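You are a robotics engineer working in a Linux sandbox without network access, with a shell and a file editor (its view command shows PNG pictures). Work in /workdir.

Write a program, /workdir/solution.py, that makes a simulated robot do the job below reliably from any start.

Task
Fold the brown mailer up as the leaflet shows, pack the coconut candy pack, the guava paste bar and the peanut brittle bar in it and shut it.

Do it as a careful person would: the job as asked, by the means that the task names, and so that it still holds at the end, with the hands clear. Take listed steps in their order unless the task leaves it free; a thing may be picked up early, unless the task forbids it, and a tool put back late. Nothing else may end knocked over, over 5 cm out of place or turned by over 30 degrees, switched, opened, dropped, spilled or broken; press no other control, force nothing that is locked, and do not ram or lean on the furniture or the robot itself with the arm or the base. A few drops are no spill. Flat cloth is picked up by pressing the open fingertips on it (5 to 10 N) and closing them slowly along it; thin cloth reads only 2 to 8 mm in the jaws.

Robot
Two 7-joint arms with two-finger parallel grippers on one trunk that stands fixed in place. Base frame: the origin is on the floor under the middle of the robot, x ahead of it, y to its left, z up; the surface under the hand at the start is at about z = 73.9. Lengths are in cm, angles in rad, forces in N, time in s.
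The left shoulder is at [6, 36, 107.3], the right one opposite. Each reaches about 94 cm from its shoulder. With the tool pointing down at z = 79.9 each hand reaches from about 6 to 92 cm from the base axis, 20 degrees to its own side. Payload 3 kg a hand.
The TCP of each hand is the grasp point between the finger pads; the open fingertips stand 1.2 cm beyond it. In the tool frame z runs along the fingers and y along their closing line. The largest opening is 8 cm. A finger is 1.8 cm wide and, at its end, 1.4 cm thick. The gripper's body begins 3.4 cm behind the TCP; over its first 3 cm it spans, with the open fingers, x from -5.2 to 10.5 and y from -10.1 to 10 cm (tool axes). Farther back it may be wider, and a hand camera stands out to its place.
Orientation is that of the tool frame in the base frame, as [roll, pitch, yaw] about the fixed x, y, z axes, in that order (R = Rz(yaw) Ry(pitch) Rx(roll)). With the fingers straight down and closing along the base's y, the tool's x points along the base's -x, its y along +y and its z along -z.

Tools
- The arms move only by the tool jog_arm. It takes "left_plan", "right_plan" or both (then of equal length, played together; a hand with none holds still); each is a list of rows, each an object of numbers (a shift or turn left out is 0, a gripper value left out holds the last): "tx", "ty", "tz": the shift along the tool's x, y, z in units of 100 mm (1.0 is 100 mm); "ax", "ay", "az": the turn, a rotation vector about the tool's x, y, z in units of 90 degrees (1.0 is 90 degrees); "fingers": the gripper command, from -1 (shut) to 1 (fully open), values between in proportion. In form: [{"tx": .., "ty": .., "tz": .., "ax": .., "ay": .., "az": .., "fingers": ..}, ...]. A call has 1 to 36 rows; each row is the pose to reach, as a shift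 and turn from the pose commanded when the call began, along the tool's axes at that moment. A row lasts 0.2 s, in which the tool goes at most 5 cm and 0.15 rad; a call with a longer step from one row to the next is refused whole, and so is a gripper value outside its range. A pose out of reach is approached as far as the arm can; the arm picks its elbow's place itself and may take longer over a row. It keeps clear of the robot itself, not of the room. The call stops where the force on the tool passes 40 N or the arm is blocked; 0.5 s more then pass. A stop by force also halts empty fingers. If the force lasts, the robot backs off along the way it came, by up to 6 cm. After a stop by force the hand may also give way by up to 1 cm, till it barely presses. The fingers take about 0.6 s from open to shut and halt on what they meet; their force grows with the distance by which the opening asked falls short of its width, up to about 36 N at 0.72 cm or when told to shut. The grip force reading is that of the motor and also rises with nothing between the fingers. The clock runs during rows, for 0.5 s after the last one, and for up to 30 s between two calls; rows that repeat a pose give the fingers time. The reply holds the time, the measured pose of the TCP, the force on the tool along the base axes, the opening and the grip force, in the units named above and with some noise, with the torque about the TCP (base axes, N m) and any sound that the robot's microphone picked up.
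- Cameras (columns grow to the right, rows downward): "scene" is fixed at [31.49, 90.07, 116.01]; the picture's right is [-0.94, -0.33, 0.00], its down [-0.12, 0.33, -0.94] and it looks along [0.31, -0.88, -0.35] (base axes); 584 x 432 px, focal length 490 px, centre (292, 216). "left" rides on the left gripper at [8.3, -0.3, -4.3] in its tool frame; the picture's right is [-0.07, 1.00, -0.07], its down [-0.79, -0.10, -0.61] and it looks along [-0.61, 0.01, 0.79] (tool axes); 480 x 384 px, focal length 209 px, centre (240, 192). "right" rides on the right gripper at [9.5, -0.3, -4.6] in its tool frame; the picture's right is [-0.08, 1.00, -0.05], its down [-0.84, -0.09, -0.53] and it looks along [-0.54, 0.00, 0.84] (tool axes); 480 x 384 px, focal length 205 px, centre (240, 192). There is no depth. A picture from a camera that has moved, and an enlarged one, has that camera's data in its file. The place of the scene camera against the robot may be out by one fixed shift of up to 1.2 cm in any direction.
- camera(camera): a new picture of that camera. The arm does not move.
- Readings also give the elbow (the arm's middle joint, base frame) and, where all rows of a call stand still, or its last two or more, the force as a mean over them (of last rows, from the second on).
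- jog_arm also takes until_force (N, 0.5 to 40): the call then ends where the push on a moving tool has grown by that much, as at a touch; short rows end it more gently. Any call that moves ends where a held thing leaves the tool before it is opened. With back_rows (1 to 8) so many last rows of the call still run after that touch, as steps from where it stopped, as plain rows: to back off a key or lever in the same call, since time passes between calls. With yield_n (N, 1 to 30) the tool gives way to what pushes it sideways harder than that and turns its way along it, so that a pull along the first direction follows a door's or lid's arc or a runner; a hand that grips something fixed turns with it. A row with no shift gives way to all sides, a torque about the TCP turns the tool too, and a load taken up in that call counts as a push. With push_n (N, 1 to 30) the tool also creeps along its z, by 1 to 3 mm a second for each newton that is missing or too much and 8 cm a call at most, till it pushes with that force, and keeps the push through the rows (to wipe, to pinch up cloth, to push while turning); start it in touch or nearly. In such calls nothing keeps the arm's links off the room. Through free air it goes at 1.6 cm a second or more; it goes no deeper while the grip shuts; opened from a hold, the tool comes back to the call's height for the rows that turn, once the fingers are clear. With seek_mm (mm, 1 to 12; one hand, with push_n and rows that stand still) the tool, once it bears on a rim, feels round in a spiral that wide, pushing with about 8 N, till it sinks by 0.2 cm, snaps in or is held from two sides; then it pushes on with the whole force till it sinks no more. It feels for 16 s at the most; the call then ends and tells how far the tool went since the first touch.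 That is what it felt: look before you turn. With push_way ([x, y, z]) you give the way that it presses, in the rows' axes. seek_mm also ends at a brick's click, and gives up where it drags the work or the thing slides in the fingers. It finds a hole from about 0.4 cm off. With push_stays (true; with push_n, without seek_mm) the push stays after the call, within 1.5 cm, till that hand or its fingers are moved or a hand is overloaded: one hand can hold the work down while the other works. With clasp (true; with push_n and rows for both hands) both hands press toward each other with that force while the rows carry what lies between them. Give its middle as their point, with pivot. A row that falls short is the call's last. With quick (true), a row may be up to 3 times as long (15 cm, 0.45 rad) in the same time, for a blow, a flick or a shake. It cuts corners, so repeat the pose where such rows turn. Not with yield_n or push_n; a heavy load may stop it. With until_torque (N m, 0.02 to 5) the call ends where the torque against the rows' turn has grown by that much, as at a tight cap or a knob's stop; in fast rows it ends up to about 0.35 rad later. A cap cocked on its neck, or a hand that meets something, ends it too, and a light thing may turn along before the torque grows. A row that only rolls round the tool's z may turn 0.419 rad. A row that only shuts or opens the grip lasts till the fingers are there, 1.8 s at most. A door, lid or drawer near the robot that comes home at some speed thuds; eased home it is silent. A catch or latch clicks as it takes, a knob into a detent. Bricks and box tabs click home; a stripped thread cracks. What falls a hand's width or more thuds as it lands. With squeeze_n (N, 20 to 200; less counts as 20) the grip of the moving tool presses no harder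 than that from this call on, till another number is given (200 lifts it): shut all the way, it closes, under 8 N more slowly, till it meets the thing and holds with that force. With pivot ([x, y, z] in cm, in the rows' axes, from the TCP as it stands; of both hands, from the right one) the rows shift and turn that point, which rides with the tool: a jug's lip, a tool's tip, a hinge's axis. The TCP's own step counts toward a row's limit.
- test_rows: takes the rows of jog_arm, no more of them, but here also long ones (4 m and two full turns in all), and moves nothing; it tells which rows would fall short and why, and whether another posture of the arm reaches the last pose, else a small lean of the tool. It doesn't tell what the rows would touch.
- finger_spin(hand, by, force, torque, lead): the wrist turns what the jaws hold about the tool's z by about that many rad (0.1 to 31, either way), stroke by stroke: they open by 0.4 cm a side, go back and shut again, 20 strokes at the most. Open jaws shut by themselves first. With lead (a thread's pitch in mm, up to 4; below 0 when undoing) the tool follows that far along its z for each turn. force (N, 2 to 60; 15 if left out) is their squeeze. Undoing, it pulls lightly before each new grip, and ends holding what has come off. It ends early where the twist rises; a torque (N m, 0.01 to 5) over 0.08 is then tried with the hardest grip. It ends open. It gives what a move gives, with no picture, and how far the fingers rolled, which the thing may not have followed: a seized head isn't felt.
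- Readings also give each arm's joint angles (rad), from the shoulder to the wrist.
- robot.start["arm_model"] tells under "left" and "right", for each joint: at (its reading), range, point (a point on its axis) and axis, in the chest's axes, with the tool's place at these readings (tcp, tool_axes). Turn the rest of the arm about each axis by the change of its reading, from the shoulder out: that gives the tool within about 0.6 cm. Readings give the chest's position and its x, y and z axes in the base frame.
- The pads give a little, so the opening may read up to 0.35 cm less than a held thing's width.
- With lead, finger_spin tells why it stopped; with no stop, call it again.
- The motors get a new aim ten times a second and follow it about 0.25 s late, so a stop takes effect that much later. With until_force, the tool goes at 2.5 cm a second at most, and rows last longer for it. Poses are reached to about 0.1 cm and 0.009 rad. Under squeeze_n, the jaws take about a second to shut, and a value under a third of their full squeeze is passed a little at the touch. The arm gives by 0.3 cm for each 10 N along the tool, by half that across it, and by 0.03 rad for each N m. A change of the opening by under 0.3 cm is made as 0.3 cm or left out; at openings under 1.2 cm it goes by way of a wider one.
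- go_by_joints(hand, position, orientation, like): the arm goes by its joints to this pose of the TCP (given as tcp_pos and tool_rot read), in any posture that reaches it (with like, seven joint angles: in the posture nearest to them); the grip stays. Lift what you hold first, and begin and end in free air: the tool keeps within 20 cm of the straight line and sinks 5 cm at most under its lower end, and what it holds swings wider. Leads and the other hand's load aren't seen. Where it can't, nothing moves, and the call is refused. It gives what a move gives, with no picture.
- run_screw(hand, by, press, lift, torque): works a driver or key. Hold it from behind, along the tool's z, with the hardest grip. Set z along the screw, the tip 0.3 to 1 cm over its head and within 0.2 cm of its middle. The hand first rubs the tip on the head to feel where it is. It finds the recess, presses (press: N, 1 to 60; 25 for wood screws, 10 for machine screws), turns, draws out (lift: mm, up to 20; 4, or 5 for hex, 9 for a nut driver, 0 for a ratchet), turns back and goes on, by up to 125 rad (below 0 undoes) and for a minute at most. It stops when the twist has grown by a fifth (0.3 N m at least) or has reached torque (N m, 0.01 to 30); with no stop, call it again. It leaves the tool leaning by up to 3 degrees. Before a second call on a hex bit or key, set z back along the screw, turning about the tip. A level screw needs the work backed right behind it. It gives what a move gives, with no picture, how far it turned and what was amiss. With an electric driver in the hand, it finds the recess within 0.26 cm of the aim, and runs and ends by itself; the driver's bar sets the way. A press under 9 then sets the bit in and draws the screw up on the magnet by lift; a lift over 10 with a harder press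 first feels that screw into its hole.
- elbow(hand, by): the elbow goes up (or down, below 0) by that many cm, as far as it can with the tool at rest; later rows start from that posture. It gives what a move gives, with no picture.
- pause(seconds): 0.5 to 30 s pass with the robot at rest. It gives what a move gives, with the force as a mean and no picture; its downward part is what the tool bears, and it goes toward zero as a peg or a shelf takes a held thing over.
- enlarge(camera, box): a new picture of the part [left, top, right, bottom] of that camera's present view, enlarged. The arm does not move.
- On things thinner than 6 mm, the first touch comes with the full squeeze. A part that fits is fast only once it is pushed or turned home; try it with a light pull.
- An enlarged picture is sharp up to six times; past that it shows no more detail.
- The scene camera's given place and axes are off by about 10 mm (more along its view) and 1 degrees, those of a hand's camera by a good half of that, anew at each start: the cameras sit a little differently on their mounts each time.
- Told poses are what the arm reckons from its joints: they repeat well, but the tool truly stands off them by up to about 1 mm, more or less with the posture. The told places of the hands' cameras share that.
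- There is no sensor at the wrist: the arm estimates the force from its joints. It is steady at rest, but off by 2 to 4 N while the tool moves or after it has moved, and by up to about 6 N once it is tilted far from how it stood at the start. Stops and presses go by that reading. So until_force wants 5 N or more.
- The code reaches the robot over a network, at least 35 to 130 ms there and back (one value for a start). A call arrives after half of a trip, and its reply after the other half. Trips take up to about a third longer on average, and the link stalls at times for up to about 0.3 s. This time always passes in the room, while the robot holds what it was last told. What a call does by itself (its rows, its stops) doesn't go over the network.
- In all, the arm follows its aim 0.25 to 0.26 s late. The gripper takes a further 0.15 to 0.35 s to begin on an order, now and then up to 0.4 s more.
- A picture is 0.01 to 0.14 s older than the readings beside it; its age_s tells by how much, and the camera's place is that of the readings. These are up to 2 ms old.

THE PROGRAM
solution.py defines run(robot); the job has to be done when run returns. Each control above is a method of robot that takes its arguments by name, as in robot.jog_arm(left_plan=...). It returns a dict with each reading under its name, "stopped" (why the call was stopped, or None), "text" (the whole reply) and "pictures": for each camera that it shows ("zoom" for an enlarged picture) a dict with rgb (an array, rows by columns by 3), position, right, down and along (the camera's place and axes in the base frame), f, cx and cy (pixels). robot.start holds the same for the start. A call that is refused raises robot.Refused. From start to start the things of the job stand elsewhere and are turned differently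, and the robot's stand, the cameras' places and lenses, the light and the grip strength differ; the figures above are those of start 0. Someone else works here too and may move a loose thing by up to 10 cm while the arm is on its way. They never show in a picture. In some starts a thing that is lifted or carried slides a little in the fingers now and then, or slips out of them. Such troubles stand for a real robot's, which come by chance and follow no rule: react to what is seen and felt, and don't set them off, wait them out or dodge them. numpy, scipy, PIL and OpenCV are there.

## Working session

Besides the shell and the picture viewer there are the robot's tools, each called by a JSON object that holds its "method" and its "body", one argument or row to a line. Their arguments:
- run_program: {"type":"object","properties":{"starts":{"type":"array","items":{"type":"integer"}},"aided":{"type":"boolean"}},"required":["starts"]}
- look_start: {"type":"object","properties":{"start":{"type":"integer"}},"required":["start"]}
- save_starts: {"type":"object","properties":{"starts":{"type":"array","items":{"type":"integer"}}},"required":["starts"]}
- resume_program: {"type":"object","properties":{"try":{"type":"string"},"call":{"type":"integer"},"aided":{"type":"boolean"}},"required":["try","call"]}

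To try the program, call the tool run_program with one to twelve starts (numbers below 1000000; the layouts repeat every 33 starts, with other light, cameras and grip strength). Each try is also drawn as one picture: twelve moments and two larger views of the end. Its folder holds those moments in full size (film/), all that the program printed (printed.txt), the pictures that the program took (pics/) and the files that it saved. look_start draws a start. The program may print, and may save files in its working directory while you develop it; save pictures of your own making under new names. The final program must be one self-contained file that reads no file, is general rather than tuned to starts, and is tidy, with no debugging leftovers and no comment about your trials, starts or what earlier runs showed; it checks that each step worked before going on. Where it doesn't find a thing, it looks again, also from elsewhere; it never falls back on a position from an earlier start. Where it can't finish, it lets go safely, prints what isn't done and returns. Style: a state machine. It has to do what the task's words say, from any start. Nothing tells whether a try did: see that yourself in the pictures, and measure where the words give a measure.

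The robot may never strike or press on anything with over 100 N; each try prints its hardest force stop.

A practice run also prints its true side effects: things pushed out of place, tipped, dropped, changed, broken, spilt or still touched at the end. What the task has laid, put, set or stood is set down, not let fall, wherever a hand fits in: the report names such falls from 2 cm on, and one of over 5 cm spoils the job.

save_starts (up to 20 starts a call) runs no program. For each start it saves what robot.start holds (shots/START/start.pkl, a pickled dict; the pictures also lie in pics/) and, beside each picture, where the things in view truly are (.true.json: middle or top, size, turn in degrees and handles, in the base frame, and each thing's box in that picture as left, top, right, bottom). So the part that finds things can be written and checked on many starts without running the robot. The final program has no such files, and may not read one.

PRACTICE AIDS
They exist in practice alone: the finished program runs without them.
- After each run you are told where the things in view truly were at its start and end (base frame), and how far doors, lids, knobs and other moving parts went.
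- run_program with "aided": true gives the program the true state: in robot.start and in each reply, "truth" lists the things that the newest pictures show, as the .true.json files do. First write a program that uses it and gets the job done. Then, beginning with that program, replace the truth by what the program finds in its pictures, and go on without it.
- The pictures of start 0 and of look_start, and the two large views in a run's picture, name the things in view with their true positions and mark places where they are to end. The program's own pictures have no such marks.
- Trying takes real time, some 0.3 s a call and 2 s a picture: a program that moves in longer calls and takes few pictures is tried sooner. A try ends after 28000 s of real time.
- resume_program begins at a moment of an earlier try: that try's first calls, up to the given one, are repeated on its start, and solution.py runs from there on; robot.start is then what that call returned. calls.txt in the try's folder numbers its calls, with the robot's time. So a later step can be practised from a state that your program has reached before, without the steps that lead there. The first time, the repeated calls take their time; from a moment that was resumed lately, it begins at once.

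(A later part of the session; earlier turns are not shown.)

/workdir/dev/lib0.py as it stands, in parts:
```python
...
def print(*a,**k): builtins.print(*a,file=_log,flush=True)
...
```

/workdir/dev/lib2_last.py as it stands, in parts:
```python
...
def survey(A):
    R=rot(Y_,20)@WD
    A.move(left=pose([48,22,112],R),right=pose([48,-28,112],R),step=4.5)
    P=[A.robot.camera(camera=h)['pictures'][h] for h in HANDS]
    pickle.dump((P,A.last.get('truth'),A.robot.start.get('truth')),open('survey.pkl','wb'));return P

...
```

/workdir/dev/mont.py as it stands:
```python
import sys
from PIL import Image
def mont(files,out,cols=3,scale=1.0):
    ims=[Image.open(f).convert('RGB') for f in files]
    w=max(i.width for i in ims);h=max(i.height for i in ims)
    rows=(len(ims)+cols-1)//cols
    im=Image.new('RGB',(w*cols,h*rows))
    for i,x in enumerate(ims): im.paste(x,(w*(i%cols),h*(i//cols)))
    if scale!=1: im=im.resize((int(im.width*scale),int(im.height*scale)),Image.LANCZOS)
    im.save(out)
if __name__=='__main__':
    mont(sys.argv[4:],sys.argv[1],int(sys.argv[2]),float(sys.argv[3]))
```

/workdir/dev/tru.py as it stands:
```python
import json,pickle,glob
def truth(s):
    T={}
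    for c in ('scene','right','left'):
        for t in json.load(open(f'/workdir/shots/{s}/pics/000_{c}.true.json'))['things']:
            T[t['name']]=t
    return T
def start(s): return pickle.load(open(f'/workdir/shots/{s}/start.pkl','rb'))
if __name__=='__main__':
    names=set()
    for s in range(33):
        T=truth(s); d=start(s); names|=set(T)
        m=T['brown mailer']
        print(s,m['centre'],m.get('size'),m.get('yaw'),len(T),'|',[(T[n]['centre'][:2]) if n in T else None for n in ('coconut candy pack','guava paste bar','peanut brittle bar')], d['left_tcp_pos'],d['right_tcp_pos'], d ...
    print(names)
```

{"method": "run_program", "body": {
  "starts": [1,6,19,26,29],
  "aided": true
}}

```text
start 1: the program ran to its end; ended at 10 s after 10 calls; force stops 0; side effects: none; picture: runs/075_start1/film.png
truly, at the start (base frame, cm): brown mailer middle [59.9, -7.8, 73.9], turned 5.0 degrees; coconut candy pack middle [68.8, -39.0, 74.6]; brown mailer inside top [59.9, -7.4, 74.1], turned 5.0 degrees; guava paste bar middle [40.4, 30.0, 74.6], turned -162.0 degrees; peanut brittle bar middle [44.9, -47.0, 74.6], turned -93.0 degrees; brown mailer back wall middle [59.0, 1.6, 73.9], turned to -0.0 degrees (shut 90.0, open 0.0); brown mailer lid middle [58.2, 10.8, 73.9], turned to -0.0 degrees (shut 90.0, open 0.0); brown mailer left back ear middle [47.1, 0.4, 73.9], turned to 0.0 degrees (shut 90.0, open 0.0); brown mailer right back ear middle [71.0, 2.6, 73.9], turned to 0.0 degrees (shut 90.0, open 0.0); brown mailer left lid wing middle [46.8, 9.7, 73.9], turned to 0.0 degrees (shut 90.0, open 0.0); brown mailer right lid wing middle [69.7, 11.8, 73.9], turned to 0.0 degrees (shut 90.0, open 0.0); brown mailer tuck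 flap middle [57.4, 19.6, 73.9], turned to -0.0 degrees (shut 90.0, open 0.0); brown mailer left outer wall middle [46.4, -9.0, 73.9], turned to -0.0 degrees (shut 90.0, open 0.0); brown mailer right outer wall middle [73.4, -6.5, 73.9], turned to -0.0 degrees (shut 90.0, open 0.0); brown mailer left front ear middle [48.8, -18.1, 73.9], turned to -0.0 degrees (shut 90.0, open 0.0); brown mailer left wall top middle [42.3, -9.4, 73.9], turned to 0.0 degrees (shut 90.0, open 0.0)
truly, at the end (base frame, cm): brown mailer middle [59.9, -7.8, 73.9], turned 5.0 degrees; coconut candy pack middle [68.8, -39.0, 74.6]; brown mailer inside top [59.9, -7.4, 74.1], turned 5.0 degrees; guava paste bar middle [40.4, 30.0, 74.6], turned -162.0 degrees; peanut brittle bar middle [44.9, -47.0, 74.6], turned -93.0 degrees; brown mailer tuck flap middle [57.4, 19.6, 73.9], turned to -0.0 degrees (shut 90.0, open 0.0); brown mailer front wall middle [60.7, -17.1, 73.9], turned to 0.0 degrees (shut 90.0, open 0.0); brown mailer lid middle [58.2, 10.8, 73.9], turned to -0.0 degrees (shut 90.0, open 0.0); brown mailer right front ear middle [72.7, -15.9, 73.9], turned to -0.0 degrees (shut 90.0, open 0.0); brown mailer left front ear middle [48.8, -18.1, 73.9], turned to -0.0 degrees (shut 90.0, open 0.0); brown mailer right lid wing middle [69.7, 11.8, 73.9], turned to 0.0 degrees (shut 90.0, open 0.0); leaflet middle [90.9, 34.0, 87.0], turned -89.0 degrees; brown mailer left lid wing middle [46.8, 9.7, 73.9], turned to 0.0 degrees (shut 90.0, open 0.0); brown mailer right outer wall middle [73.4, -6.5, 73.9], turned to -0.0 degrees (shut 90.0, open 0.0); brown mailer left outer wall middle [46.4, -9.0, 73.9], turned to -0.0 degrees (shut 90.0, open 0.0); brown mailer back wall middle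 [59.0, 1.6, 73.9], turned to -0.0 degrees (shut 90.0, open 0.0)
truly, parts that move: brown mailer back wall turns from 90 (shut) to 0 (open) degrees: -0 at the start, -0 to -0 on the way, -0 at the end; brown mailer lid turns from 90 (shut) to 0 (open) degrees: -0 at the start, -0 to -0 on the way, -0 at the end; brown mailer left back ear turns from 90 (shut) to 0 (open) degrees: 0 at the start, 0 to 0 on the way, 0 at the end; brown mailer right back ear turns from 90 (shut) to 0 (open) degrees: 0 at the start, 0 to 0 on the way, 0 at the end; brown mailer left lid wing turns from 90 (shut) to 0 (open) degrees: 0 at the start, 0 to 0 on the way, 0 at the end; brown mailer right lid wing turns from 90 (shut) to 0 (open) degrees: 0 at the start, 0 to 0 on the way, 0 at the end; brown mailer tuck flap turns from 90 (shut) to 0 (open) degrees: -0 at the start, -0 to -0 on the way, -0 at the end; brown mailer left outer wall turns from 90 (shut) to 0 (open) degrees: -0 at the start, -0 to -0 on the way, -0 at the end

start 6: the program ran to its end; ended at 9 s after 10 calls; force stops 0; side effects: none; picture: runs/075_start6/film.png
truly, at the start (base frame, cm): brown mailer middle [41.4, -2.8, 74.3], turned -110.0 degrees; coconut candy pack middle [46.5, 42.3, 75.0]; brown mailer inside top [41.8, -3.0, 74.5], turned -110.0 degrees; guava paste bar middle [44.9, -30.5, 75.0], turned -99.0 degrees; peanut brittle bar middle [66.4, -28.1, 75.0], turned 175.0 degrees; brown mailer right lid wing middle [54.8, -20.0, 74.3], turned to 0.0 degrees (shut 90.0, open 0.0); brown mailer left wall top middle [47.5, 13.8, 74.3], turned to 0.0 degrees (shut 90.0, open 0.0); brown mailer left inner wall middle [48.9, 17.5, 74.3], turned to 0.0 degrees (shut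 90.0, open 0.0); brown mailer right back ear middle [45.9, -17.3, 74.3], turned to 0.0 degrees (shut 90.0, open 0.0); brown mailer left outer wall middle [46.1, 9.9, 74.3], turned to -0.0 degrees (shut 90.0, open 0.0); brown mailer left back ear middle [54.2, 5.2, 74.3], turned to 0.0 degrees (shut 90.0, open 0.0); brown mailer right inner wall middle [33.9, -23.2, 74.3], turned to 0.0 degrees (shut 90.0, open 0.0); brown mailer right wall top middle [35.3, -19.4, 74.3], turned to 0.0 degrees (shut 90.0, open 0.0); brown mailer left front ear middle [36.9, 11.7, 74.3], turned to -0.0 degrees (shut 90.0, open 0.0); brown mailer left lid wing middle [62.8, 1.5, 74.3], turned to 0.0 degrees (shut 90.0, open 0.0); brown mailer right outer wall middle [36.7, -15.6, 74.3], turned to -0.0 degrees (shut 90.0, open 0.0)
truly, at the end (base frame, cm): brown mailer middle [41.4, -2.8, 74.3], turned -110.0 degrees; coconut candy pack middle [46.5, 42.3, 75.0]; brown mailer inside top [41.8, -3.0, 74.5], turned -110.0 degrees; guava paste bar middle [44.9, -30.5, 75.0], turned -99.0 degrees; peanut brittle bar middle [66.4, -28.1, 75.0], turned 175.0 degrees; leaflet middle [80.6, 20.7, 87.4], turned -89.0 degrees; brown mailer right lid wing middle [54.8, -20.0, 74.3], turned to 0.0 degrees (shut 90.0, open 0.0); brown mailer tuck flap middle [67.2, -12.4, 74.3], turned to -0.0 degrees (shut 90.0, open 0.0); brown mailer left inner wall middle [48.9, 17.5, 74.3], turned to 0.0 degrees (shut 90.0, open 0.0); brown mailer lid middle [58.9, -9.3, 74.3], turned to -0.0 degrees (shut 90.0, open 0.0); brown mailer right back ear middle [45.9, -17.3, 74.3], turned to 0.0 degrees (shut 90.0, open 0.0); brown mailer left wall top middle [47.5, 13.8, 74.3], turned to 0.0 degrees (shut 90.0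, open 0.0); brown mailer left back ear middle [54.2, 5.2, 74.3], turned to 0.0 degrees (shut 90.0, open 0.0); brown mailer left outer wall middle [46.1, 9.9, 74.3], turned to -0.0 degrees (shut 90.0, open 0.0); brown mailer back wall middle [50.2, -6.1, 74.3], turned to -0.0 degrees (shut 90.0, open 0.0); brown mailer left lid wing middle [62.8, 1.5, 74.3], turned to 0.0 degrees (shut 90.0, open 0.0)
truly, parts that move: brown mailer right lid wing turns from 90 (shut) to 0 (open) degrees: 0 at the start, 0 to 0 on the way, 0 at the end; brown mailer left wall top turns from 90 (shut) to 0 (open) degrees: 0 at the start, 0 to 0 on the way, 0 at the end; brown mailer left inner wall turns from 90 (shut) to 0 (open) degrees: 0 at the start, 0 to 0 on the way, 0 at the end; brown mailer right back ear turns from 90 (shut) to 0 (open) degrees: 0 at the start, 0 to 0 on the way, 0 at the end; brown mailer left outer wall turns from 90 (shut) to 0 (open) degrees: -0 at the start, -0 to -0 on the way, -0 at the end; brown mailer left back ear turns from 90 (shut) to 0 (open) degrees: 0 at the start, 0 to 0 on the way, 0 at the end; brown mailer right inner wall turns from 90 (shut) to 0 (open) degrees: 0 at the start, 0 to 0 on the way, 0 at the end; brown mailer right wall top turns from 90 (shut) to 0 (open) degrees: 0 at the start, 0 to 0 on the way, 0 at the end

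start 19: the program ran to its end; ended at 9 s after 10 calls; force stops 0; side effects: none; picture: runs/075_start19/film.png
truly, at the start (base frame, cm): brown mailer middle [67.3, 6.6, 74.6], turned 120.0 degrees; coconut candy pack middle [81.1, -29.5, 75.3]; brown mailer inside top [66.9, 6.4, 74.8], turned 120.0 degrees; guava paste bar middle [55.6, -38.1, 75.4], turned 84.0 degrees; peanut brittle bar middle [55.6, 33.8, 75.2], turned -132.0 degrees; brown mailer right wall top middle [58.4, 21.9, 74.6], turned to 0.0 degrees (shut 90.0, open 0.0); brown mailer right outer wall middle [60.4, 18.4, 74.6], turned to -0.0 degrees (shut 90.0, open 0.0); brown mailer right inner wall middle [56.4, 25.4, 74.6], turned to 0.0 degrees (shut 90.0, open 0.0); brown mailer right back ear middle [53.2, 12.4, 74.6], turned to 0.0 degrees (shut 90.0, open 0.0); brown mailer right front ear middle [69.2, 21.7, 74.6], turned to -0.0 degrees (shut 90.0, open 0.0); brown mailer right lid wing middle [45.4, 7.2, 74.6], turned to 0.0 degrees (shut 90.0, open 0.0); brown mailer back wall middle [59.1, 1.9, 74.6], turned to -0.0 degrees (shut 90.0, open 0.0); brown mailer front wall middle [75.4, 11.3, 74.6], turned to 0.0 degrees (shut 90.0, open 0.0); brown mailer lid middle [51.1, -2.7, 74.6], turned to -0.0 degrees (shut 90.0, open 0.0); brown mailer left lid wing middle [57.0, -12.6, 74.6], turned to 0.0 degrees (shut 90.0, open 0.0); brown mailer tuck flap middle [43.5, -7.2, 74.6], turned to -0.0 degrees (shut 90.0, open 0.0)
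truly, at the end (base frame, cm): brown mailer middle [67.3, 6.6, 74.6], turned 120.0 degrees; coconut candy pack middle [81.1, -29.5, 75.3]; brown mailer inside top [66.9, 6.4, 74.8], turned 120.0 degrees; guava paste bar middle [55.6, -38.1, 75.4], turned 84.0 degrees; peanut brittle bar middle [55.6, 33.8, 75.2], turned -132.0 degrees; brown mailer right wall top middle [58.4, 21.9, 74.6], turned to 0.0 degrees (shut 90.0, open 0.0); brown mailer right inner wall middle [56.4, 25.4, 74.6], turned to 0.0 degrees (shut 90.0, open 0.0); brown mailer right outer wall middle [60.4, 18.4, 74.6], turned to -0.0 degrees (shut 90.0, open 0.0); brown mailer right front ear middle [69.2, 21.7, 74.6], turned to -0.0 degrees (shut 90.0, open 0.0); brown mailer left lid wing middle [57.0, -12.6, 74.6], turned to 0.0 degrees (shut 90.0, open 0.0); brown mailer right back ear middle [53.2, 12.4, 74.6], turned to 0.0 degrees (shut 90.0, open 0.0); brown mailer left back ear middle [65.3, -8.4, 74.6], turned to 0.0 degrees (shut 90.0, open 0.0); brown mailer front wall middle [75.4, 11.3, 74.6], turned to 0.0 degrees (shut 90.0, open 0.0); brown mailer left inner wall middle [78.2, -12.1, 74.6], turned to 0.0 degrees (shut 90.0, open 0.0); brown mailer left wall top middle [76.1, -8.7, 74.6], turned to 0.0 degrees (shut 90.0, open 0.0); brown mailer back wall middle [59.1, 1.9, 74.6], turned to -0.0 degrees (shut 90.0, open 0.0)
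truly, parts that move: brown mailer right wall top turns from 90 (shut) to 0 (open) degrees: 0 at the start, 0 to 0 on the way, 0 at the end; brown mailer right outer wall turns from 90 (shut) to 0 (open) degrees: -0 at the start, -0 to -0 on the way, -0 at the end; brown mailer right inner wall turns from 90 (shut) to 0 (open) degrees: 0 at the start, 0 to 0 on the way, 0 at the end; brown mailer right back ear turns from 90 (shut) to 0 (open) degrees: 0 at the start, 0 to 0 on the way, 0 at the end; brown mailer right front ear turns from 90 (shut) to 0 (open) degrees: -0 at the start, -0 to -0 on the way, -0 at the end; brown mailer right lid wing turns from 90 (shut) to 0 (open) degrees: 0 at the start, 0 to 0 on the way, 0 at the end; brown mailer back wall turns from 90 (shut) to 0 (open) degrees: -0 at the start, -0 to -0 on the way, -0 at the end; brown mailer front wall turns from 90 (shut) to 0 (open) degrees: 0 at the start, 0 to 0 on the way, 0 at the end

start 26: the program ran to its end; ended at 10 s after 10 calls; force stops 0; side effects: none; picture: runs/075_start26/film.png
truly, at the start (base frame, cm): brown mailer middle [54.3, -10.6, 74.5], turned 126.0 degrees; coconut candy pack middle [46.6, -52.5, 75.2]; brown mailer inside top [54.0, -10.9, 74.7], turned 126.0 degrees; guava paste bar middle [21.7, -60.8, 75.2], turned -123.0 degrees; peanut brittle bar middle [48.5, 18.6, 75.2], turned 136.0 degrees; brown mailer right outer wall middle [46.3, 0.3, 74.5], turned to -0.0 degrees (shut 90.0, open 0.0); brown mailer right wall top middle [43.9, 3.6, 74.5], turned to 0.0 degrees (shut 90.0, open 0.0); brown mailer right front ear middle [54.7, 4.5, 74.5], turned to -0.0 degrees (shut 90.0, open 0.0); brown mailer right back ear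 middle [39.7, -6.4, 74.5], turned to 0.0 degrees (shut 90.0, open 0.0); brown mailer right inner wall middle [41.5, 6.9, 74.5], turned to 0.0 degrees (shut 90.0, open 0.0); brown mailer front wall middle [61.9, -5.1, 74.5], turned to 0.0 degrees (shut 90.0, open 0.0); brown mailer back wall middle [46.7, -16.2, 74.5], turned to -0.0 degrees (shut 90.0, open 0.0); brown mailer right lid wing middle [32.5, -12.3, 74.5], turned to 0.0 degrees (shut 90.0, open 0.0); brown mailer lid middle [39.2, -21.6, 74.5], turned to -0.0 degrees (shut 90.0, open 0.0); brown mailer left outer wall middle [62.3, -21.6, 74.5], turned to -0.0 degrees (shut 90.0, open 0.0); brown mailer left front ear middle [68.9, -14.9, 74.5], turned to -0.0 degrees (shut 90.0, open 0.0)
truly, at the end (base frame, cm): brown mailer middle [54.3, -10.6, 74.5], turned 126.0 degrees; coconut candy pack middle [46.6, -52.5, 75.2]; brown mailer inside top [54.0, -10.9, 74.7], turned 126.0 degrees; guava paste bar middle [21.7, -60.8, 75.2], turned -123.0 degrees; peanut brittle bar middle [48.5, 18.6, 75.2], turned 136.0 degrees; brown mailer left outer wall middle [62.3, -21.6, 74.5], turned to -0.0 degrees (shut 90.0, open 0.0); brown mailer left wall top middle [64.7, -24.9, 74.5], turned to 0.0 degrees (shut 90.0, open 0.0); brown mailer left inner wall middle [67.1, -28.2, 74.5], turned to 0.0 degrees (shut 90.0, open 0.0); brown mailer left back ear middle [53.9, -25.8, 74.5], turned to 0.0 degrees (shut 90.0, open 0.0); brown mailer left front ear middle [68.9, -14.9, 74.5], turned to -0.0 degrees (shut 90.0, open 0.0); brown mailer back wall middle [46.7, -16.2, 74.5], turned to -0.0 degrees (shut 90.0, open 0.0); brown mailer left lid wing middle [46.1, -30.9, 74.5], turned to 0.0 degrees (shut 90.0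, open 0.0); brown mailer front wall middle [61.9, -5.1, 74.5], turned to 0.0 degrees (shut 90.0, open 0.0); brown mailer right front ear middle [54.7, 4.5, 74.5], turned to -0.0 degrees (shut 90.0, open 0.0); brown mailer lid middle [39.2, -21.6, 74.5], turned to -0.0 degrees (shut 90.0, open 0.0); leaflet middle [88.5, 5.0, 87.6], turned -97.0 degrees
truly, parts that move: brown mailer right outer wall turns from 90 (shut) to 0 (open) degrees: -0 at the start, -0 to -0 on the way, -0 at the end; brown mailer right wall top turns from 90 (shut) to 0 (open) degrees: 0 at the start, 0 to 0 on the way, 0 at the end; brown mailer right front ear turns from 90 (shut) to 0 (open) degrees: -0 at the start, -0 to -0 on the way, -0 at the end; brown mailer right back ear turns from 90 (shut) to 0 (open) degrees: 0 at the start, 0 to 0 on the way, 0 at the end; brown mailer right inner wall turns from 90 (shut) to 0 (open) degrees: 0 at the start, 0 to 0 on the way, 0 at the end; brown mailer front wall turns from 90 (shut) to 0 (open) degrees: 0 at the start, 0 to 0 on the way, 0 at the end; brown mailer back wall turns from 90 (shut) to 0 (open) degrees: -0 at the start, -0 to -0 on the way, -0 at the end; brown mailer right lid wing turns from 90 (shut) to 0 (open) degrees: 0 at the start, 0 to 0 on the way, 0 at the end

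start 29: the program ran to its end; ended at 9 s after 10 calls; force stops 0; side effects: none; picture: runs/075_start29/film.png
truly, at the start (base frame, cm): brown mailer middle [54.1, -3.7, 75.0], turned 22.0 degrees; coconut candy pack middle [51.2, -33.4, 75.7]; brown mailer inside top [54.0, -3.4, 75.1], turned 22.0 degrees; guava paste bar middle [50.8, -43.3, 75.7], turned 84.0 degrees; peanut brittle bar middle [39.0, 43.9, 75.6], turned 153.0 degrees; brown mailer left front ear middle [46.6, -16.9, 75.0], turned to -0.0 degrees (shut 90.0, open 0.0); brown mailer front wall middle [57.7, -12.4, 75.0], turned to 0.0 degrees (shut 90.0, open 0.0); brown mailer right back ear middle [61.7, 9.4, 75.0], turned to 0.0 degrees (shut 90.0, open 0.0); brown mailer right lid wing middle [57.7, 17.8, 75.0], turned to 0.0 degrees (shut 90.0, open 0.0); leaflet middle [84.2, 33.2, 88.1], turned -96.0 degrees; brown mailer right wall top middle [70.5, 3.0, 75.0], turned to 0.0 degrees (shut 90.0, open 0.0); brown mailer right inner wall middle [74.2, 4.6, 75.0], turned to 0.0 degrees (shut 90.0, open 0.0); brown mailer right outer wall middle [66.7, 1.5, 75.0], turned to -0.0 degrees (shut 90.0, open 0.0); brown mailer left outer wall middle [41.6, -8.9, 75.0], turned to -0.0 degrees (shut 90.0, open 0.0); brown mailer left wall top middle [37.8, -10.5, 75.0], turned to 0.0 degrees (shut 90.0, open 0.0); brown mailer left inner wall middle [34.1, -12.0, 75.0], turned to 0.0 degrees (shut 90.0, open 0.0)
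truly, at the end (base frame, cm): brown mailer middle [54.1, -3.7, 75.0], turned 22.0 degrees; coconut candy pack middle [51.2, -33.4, 75.7]; brown mailer inside top [54.0, -3.4, 75.1], turned 22.0 degrees; guava paste bar middle [50.8, -43.3, 75.7], turned 84.0 degrees; peanut brittle bar middle [39.0, 43.9, 75.6], turned 153.0 degrees; brown mailer right lid wing middle [57.7, 17.8, 75.0], turned to 0.0 degrees (shut 90.0, open 0.0); leaflet middle [84.2, 33.2, 88.1], turned -96.0 degrees; brown mailer front wall middle [57.7, -12.4, 75.0], turned to 0.0 degrees (shut 90.0, open 0.0); brown mailer right back ear middle [61.7, 9.4, 75.0], turned to 0.0 degrees (shut 90.0, open 0.0); brown mailer left front ear middle [46.6, -16.9, 75.0], turned to -0.0 degrees (shut 90.0, open 0.0); brown mailer right front ear middle [68.8, -7.7, 75.0], turned to -0.0 degrees (shut 90.0, open 0.0); brown mailer lid middle [47.0, 13.5, 75.0], turned to -0.0 degrees (shut 90.0, open 0.0); brown mailer tuck flap middle [43.6, 21.7, 75.0], turned to -0.0 degrees (shut 90.0, open 0.0); brown mailer back wall middle [50.5, 5.0, 75.0], turned to -0.0 degrees (shut 90.0, open 0.0); brown mailer right wall top middle [70.5, 3.0, 75.0], turned to 0.0 degrees (shut 90.0, open 0.0); brown mailer right outer wall middle [66.7, 1.5, 75.0], turned to -0.0 degrees (shut 90.0, open 0.0)
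truly, parts that move: brown mailer left front ear turns from 90 (shut) to 0 (open) degrees: -0 at the start, -0 to -0 on the way, -0 at the end; brown mailer front wall turns from 90 (shut) to 0 (open) degrees: 0 at the start, 0 to 0 on the way, 0 at the end; brown mailer right back ear turns from 90 (shut) to 0 (open) degrees: 0 at the start, 0 to 0 on the way, 0 at the end; brown mailer right lid wing turns from 90 (shut) to 0 (open) degrees: 0 at the start, 0 to 0 on the way, 0 at the end; brown mailer right wall top turns from 90 (shut) to 0 (open) degrees: 0 at the start, 0 to 0 on the way, 0 at the end; brown mailer right inner wall turns from 90 (shut) to 0 (open) degrees: 0 at the start, 0 to 0 on the way, 0 at the end; brown mailer right outer wall turns from 90 (shut) to 0 (open) degrees: -0 at the start, -0 to -0 on the way, -0 at the end; brown mailer left outer wall turns from 90 (shut) to 0 (open) degrees: -0 at the start, -0 to -0 on the way, -0 at the end
```

```bash
cd /workdir; cat runs/075_start1/log.txt; ls runs/075_start1/pics; python3 dev/mont.py tmp/a.png 4 0.8 runs/075_start26/pics/00[1-9]*.png runs/075_start6/pics/00[1-9]*.png
```

```text
wide 2.8 [ 0.29 -0.36 -0.08  2.15  0.03  1.6   0.22] [ 0.08 -0.36  0.11  2.15  0.08  1.6   0.17]
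side 6.1 [ 0.5  -0.15 -0.12  2.24 -0.02  1.06 -1.18] [ 0.3  -0.16  0.07  2.25  0.01  1.05 -1.21]
back 9.3 [ 0.49 -0.07 -0.26  2.17 -0.1   0.79 -2.85] [ 0.3  -0.07 -0.08  2.17 -0.09  0.78 -2.86]
000_left.json
000_left.png
000_right.json
000_right.png
000_scene.json
000_scene.png
003_left.json
003_left.png
004_right.json
004_right.png
007_left.json
007_left.png
008_right.json
008_right.png
010_left.json
010_left.png
011_right.json
011_right.png
```

View /workdir/tmp/a.png

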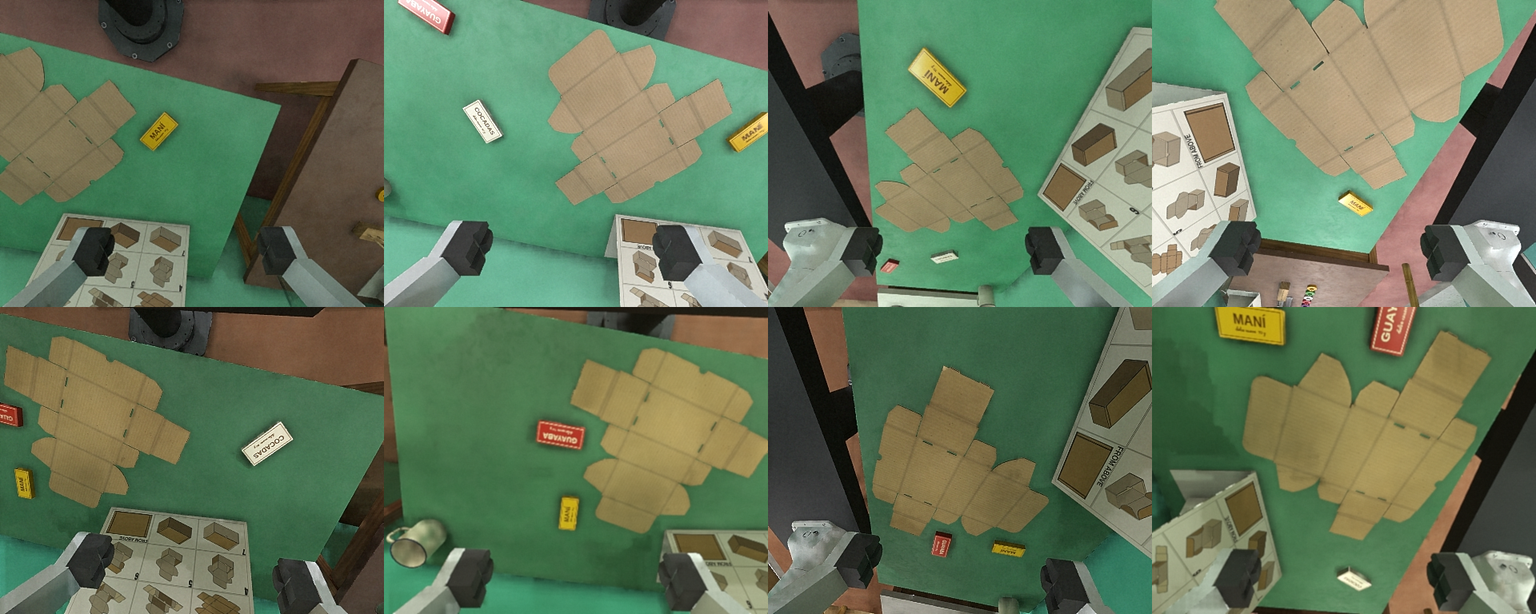

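```bash
cd /workdir; cat > dev/col.py <<'E'
import sys;sys.path.insert(0,'dev')
from tru import *
import numpy as np,cv2,glob
np.set_printoptions(precision=2,suppress=True,linewidth=200)
BP=pickle.load(open('dev/blankposes.pkl','rb'))
def samp(p,P):
    q=P-p['position'];w=q@p['along'];u=q@p['right']/w*p['f']+p['cx'];v=q@p['down']/w*p['f']+p['cy']
    k=(w>0)&(u>3)&(u<476)&(v>3)&(v<240)
    if k.sum()<5: return None
    return np.median(p['rgb'][v[k].astype(int),u[k].astype(int)],0)
def ch(c): c=np.log(c+4.);return np.array([c[0]-c[1],c[2]-c[1],np.exp(c[1])/100])
g=np.stack(np.meshgrid(np.linspace(-1,1,9),np.linspace(-1,1,9),[0]),-1).reshape(-1,3)
def stats(s,p):
    T=truth(s);o={}
    c=samp(p,np.array(T['brown mailer']['centre'])+g*6)
    if c is not None:o['card']=ch(c)
    for n in ('coconut candy pack','guava paste bar','peanut brittle bar'):
        c=samp(p,np.array(T[n]['centre'])+g*1.5+[0,0,.8])
        if c is not None:o[n[:5]]=ch(c)
    L=np.log(p['rgb'][:250].reshape(-1,3)+4.);a=L[:,0]-L[:,1];k=a<-.25
    o['table']=ch(np.median(p['rgb'][:250].reshape(-1,3)[k],0))
    return o
D={}
for s in range(33):
    for h in ('left','right'):
        o=stats(s,start(s)['pictures'][h])
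        for k,v in o.items():
            D.setdefault(k,[]).append(v)
            if 'card' in o and k!='card': D.setdefault(k+'-card',[]).append(np.r_[(v-o['card'])[:2],v[2]/o['card'][2]])
for k,v in sorted(D.items()): v=np.array(v);print(k,len(v),v.min(0),np.median(v,0),v.max(0))
for s in (6,26):
    out,_=pickle.load(open(f'runs/075_start{s}/survey.pkl','rb'))
    for tag,h,p,T,t in sorted(out,key=lambda o:o[1]): o=stats(s,p);print(s,tag,h,o.get('card'),o['table'])
E
python3 dev/col.py
```

```text
card 59 [ 0.01 -0.53  1.05] [ 0.15 -0.33  1.44] [ 0.26 -0.19  1.86]
cocon 35 [-0.1  -0.21  1.51] [ 0.01 -0.11  2.13] [ 0.12 -0.04  2.57]
cocon-card 33 [-0.22  0.15  1.15] [-0.13  0.23  1.46] [-0.09  0.32  1.75]
guava 25 [ 0.46 -0.38  0.53] [ 0.87 -0.07  0.75] [1.21 0.11 1.42]
guava-card 24 [0.28 0.05 0.34] [0.67 0.28 0.55] [1.04 0.44 0.79]
peanu 28 [ 0.04 -2.29  1.24] [ 0.22 -1.23  1.64] [ 0.32 -0.14  1.95]
peanu-card 23 [-0.11 -1.64  0.91] [ 0.08 -0.86  1.12] [0.15 0.09 1.54]
table 66 [-0.78 -0.55  0.85] [-0.47 -0.3   1.38] [-0.3  -0.01  1.84]
table-card 59 [-0.81 -0.24  0.73] [-0.63  0.07  0.96] [-0.49  0.32  1.17]
6 start left [ 0.13 -0.44  1.33] [-0.5  -0.35  1.05]
6 wide left [ 0.15 -0.43  1.34] [-0.47 -0.34  1.12]
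6 side left [ 0.13 -0.44  1.26] [-0.48 -0.35  0.99]
6 back left None [-0.46 -0.33  1.22]
6 start right None [-0.52 -0.43  1.14]
6 wide right [ 0.11 -0.49  1.6 ] [-0.43 -0.41  1.23]
6 side right [ 0.11 -0.48  1.54] [-0.53 -0.44  1.1 ]
6 back right [ 0.12 -0.47  1.46] [-0.51 -0.42  1.1 ]
26 start left [ 0.08 -0.31  1.24] [-0.62 -0.35  1.4 ]
26 wide left [ 0.09 -0.31  1.2 ] [-0.61 -0.34  1.33]
26 side left [ 0.09 -0.31  1.36] [-0.64 -0.34  1.52]
26 back left [ 0.09 -0.31  1.35] [-0.6  -0.33  1.48]
26 start right [ 0.11 -0.25  1.48] [-0.56 -0.26  1.69]
26 wide right [ 0.13 -0.23  1.55] [-0.5  -0.23  1.71]
26 side right [ 0.13 -0.22  1.66] [-0.55 -0.26  1.72]
26 back right [ 0.13 -0.21  1.72] [-0.52 -0.25  1.77]
```

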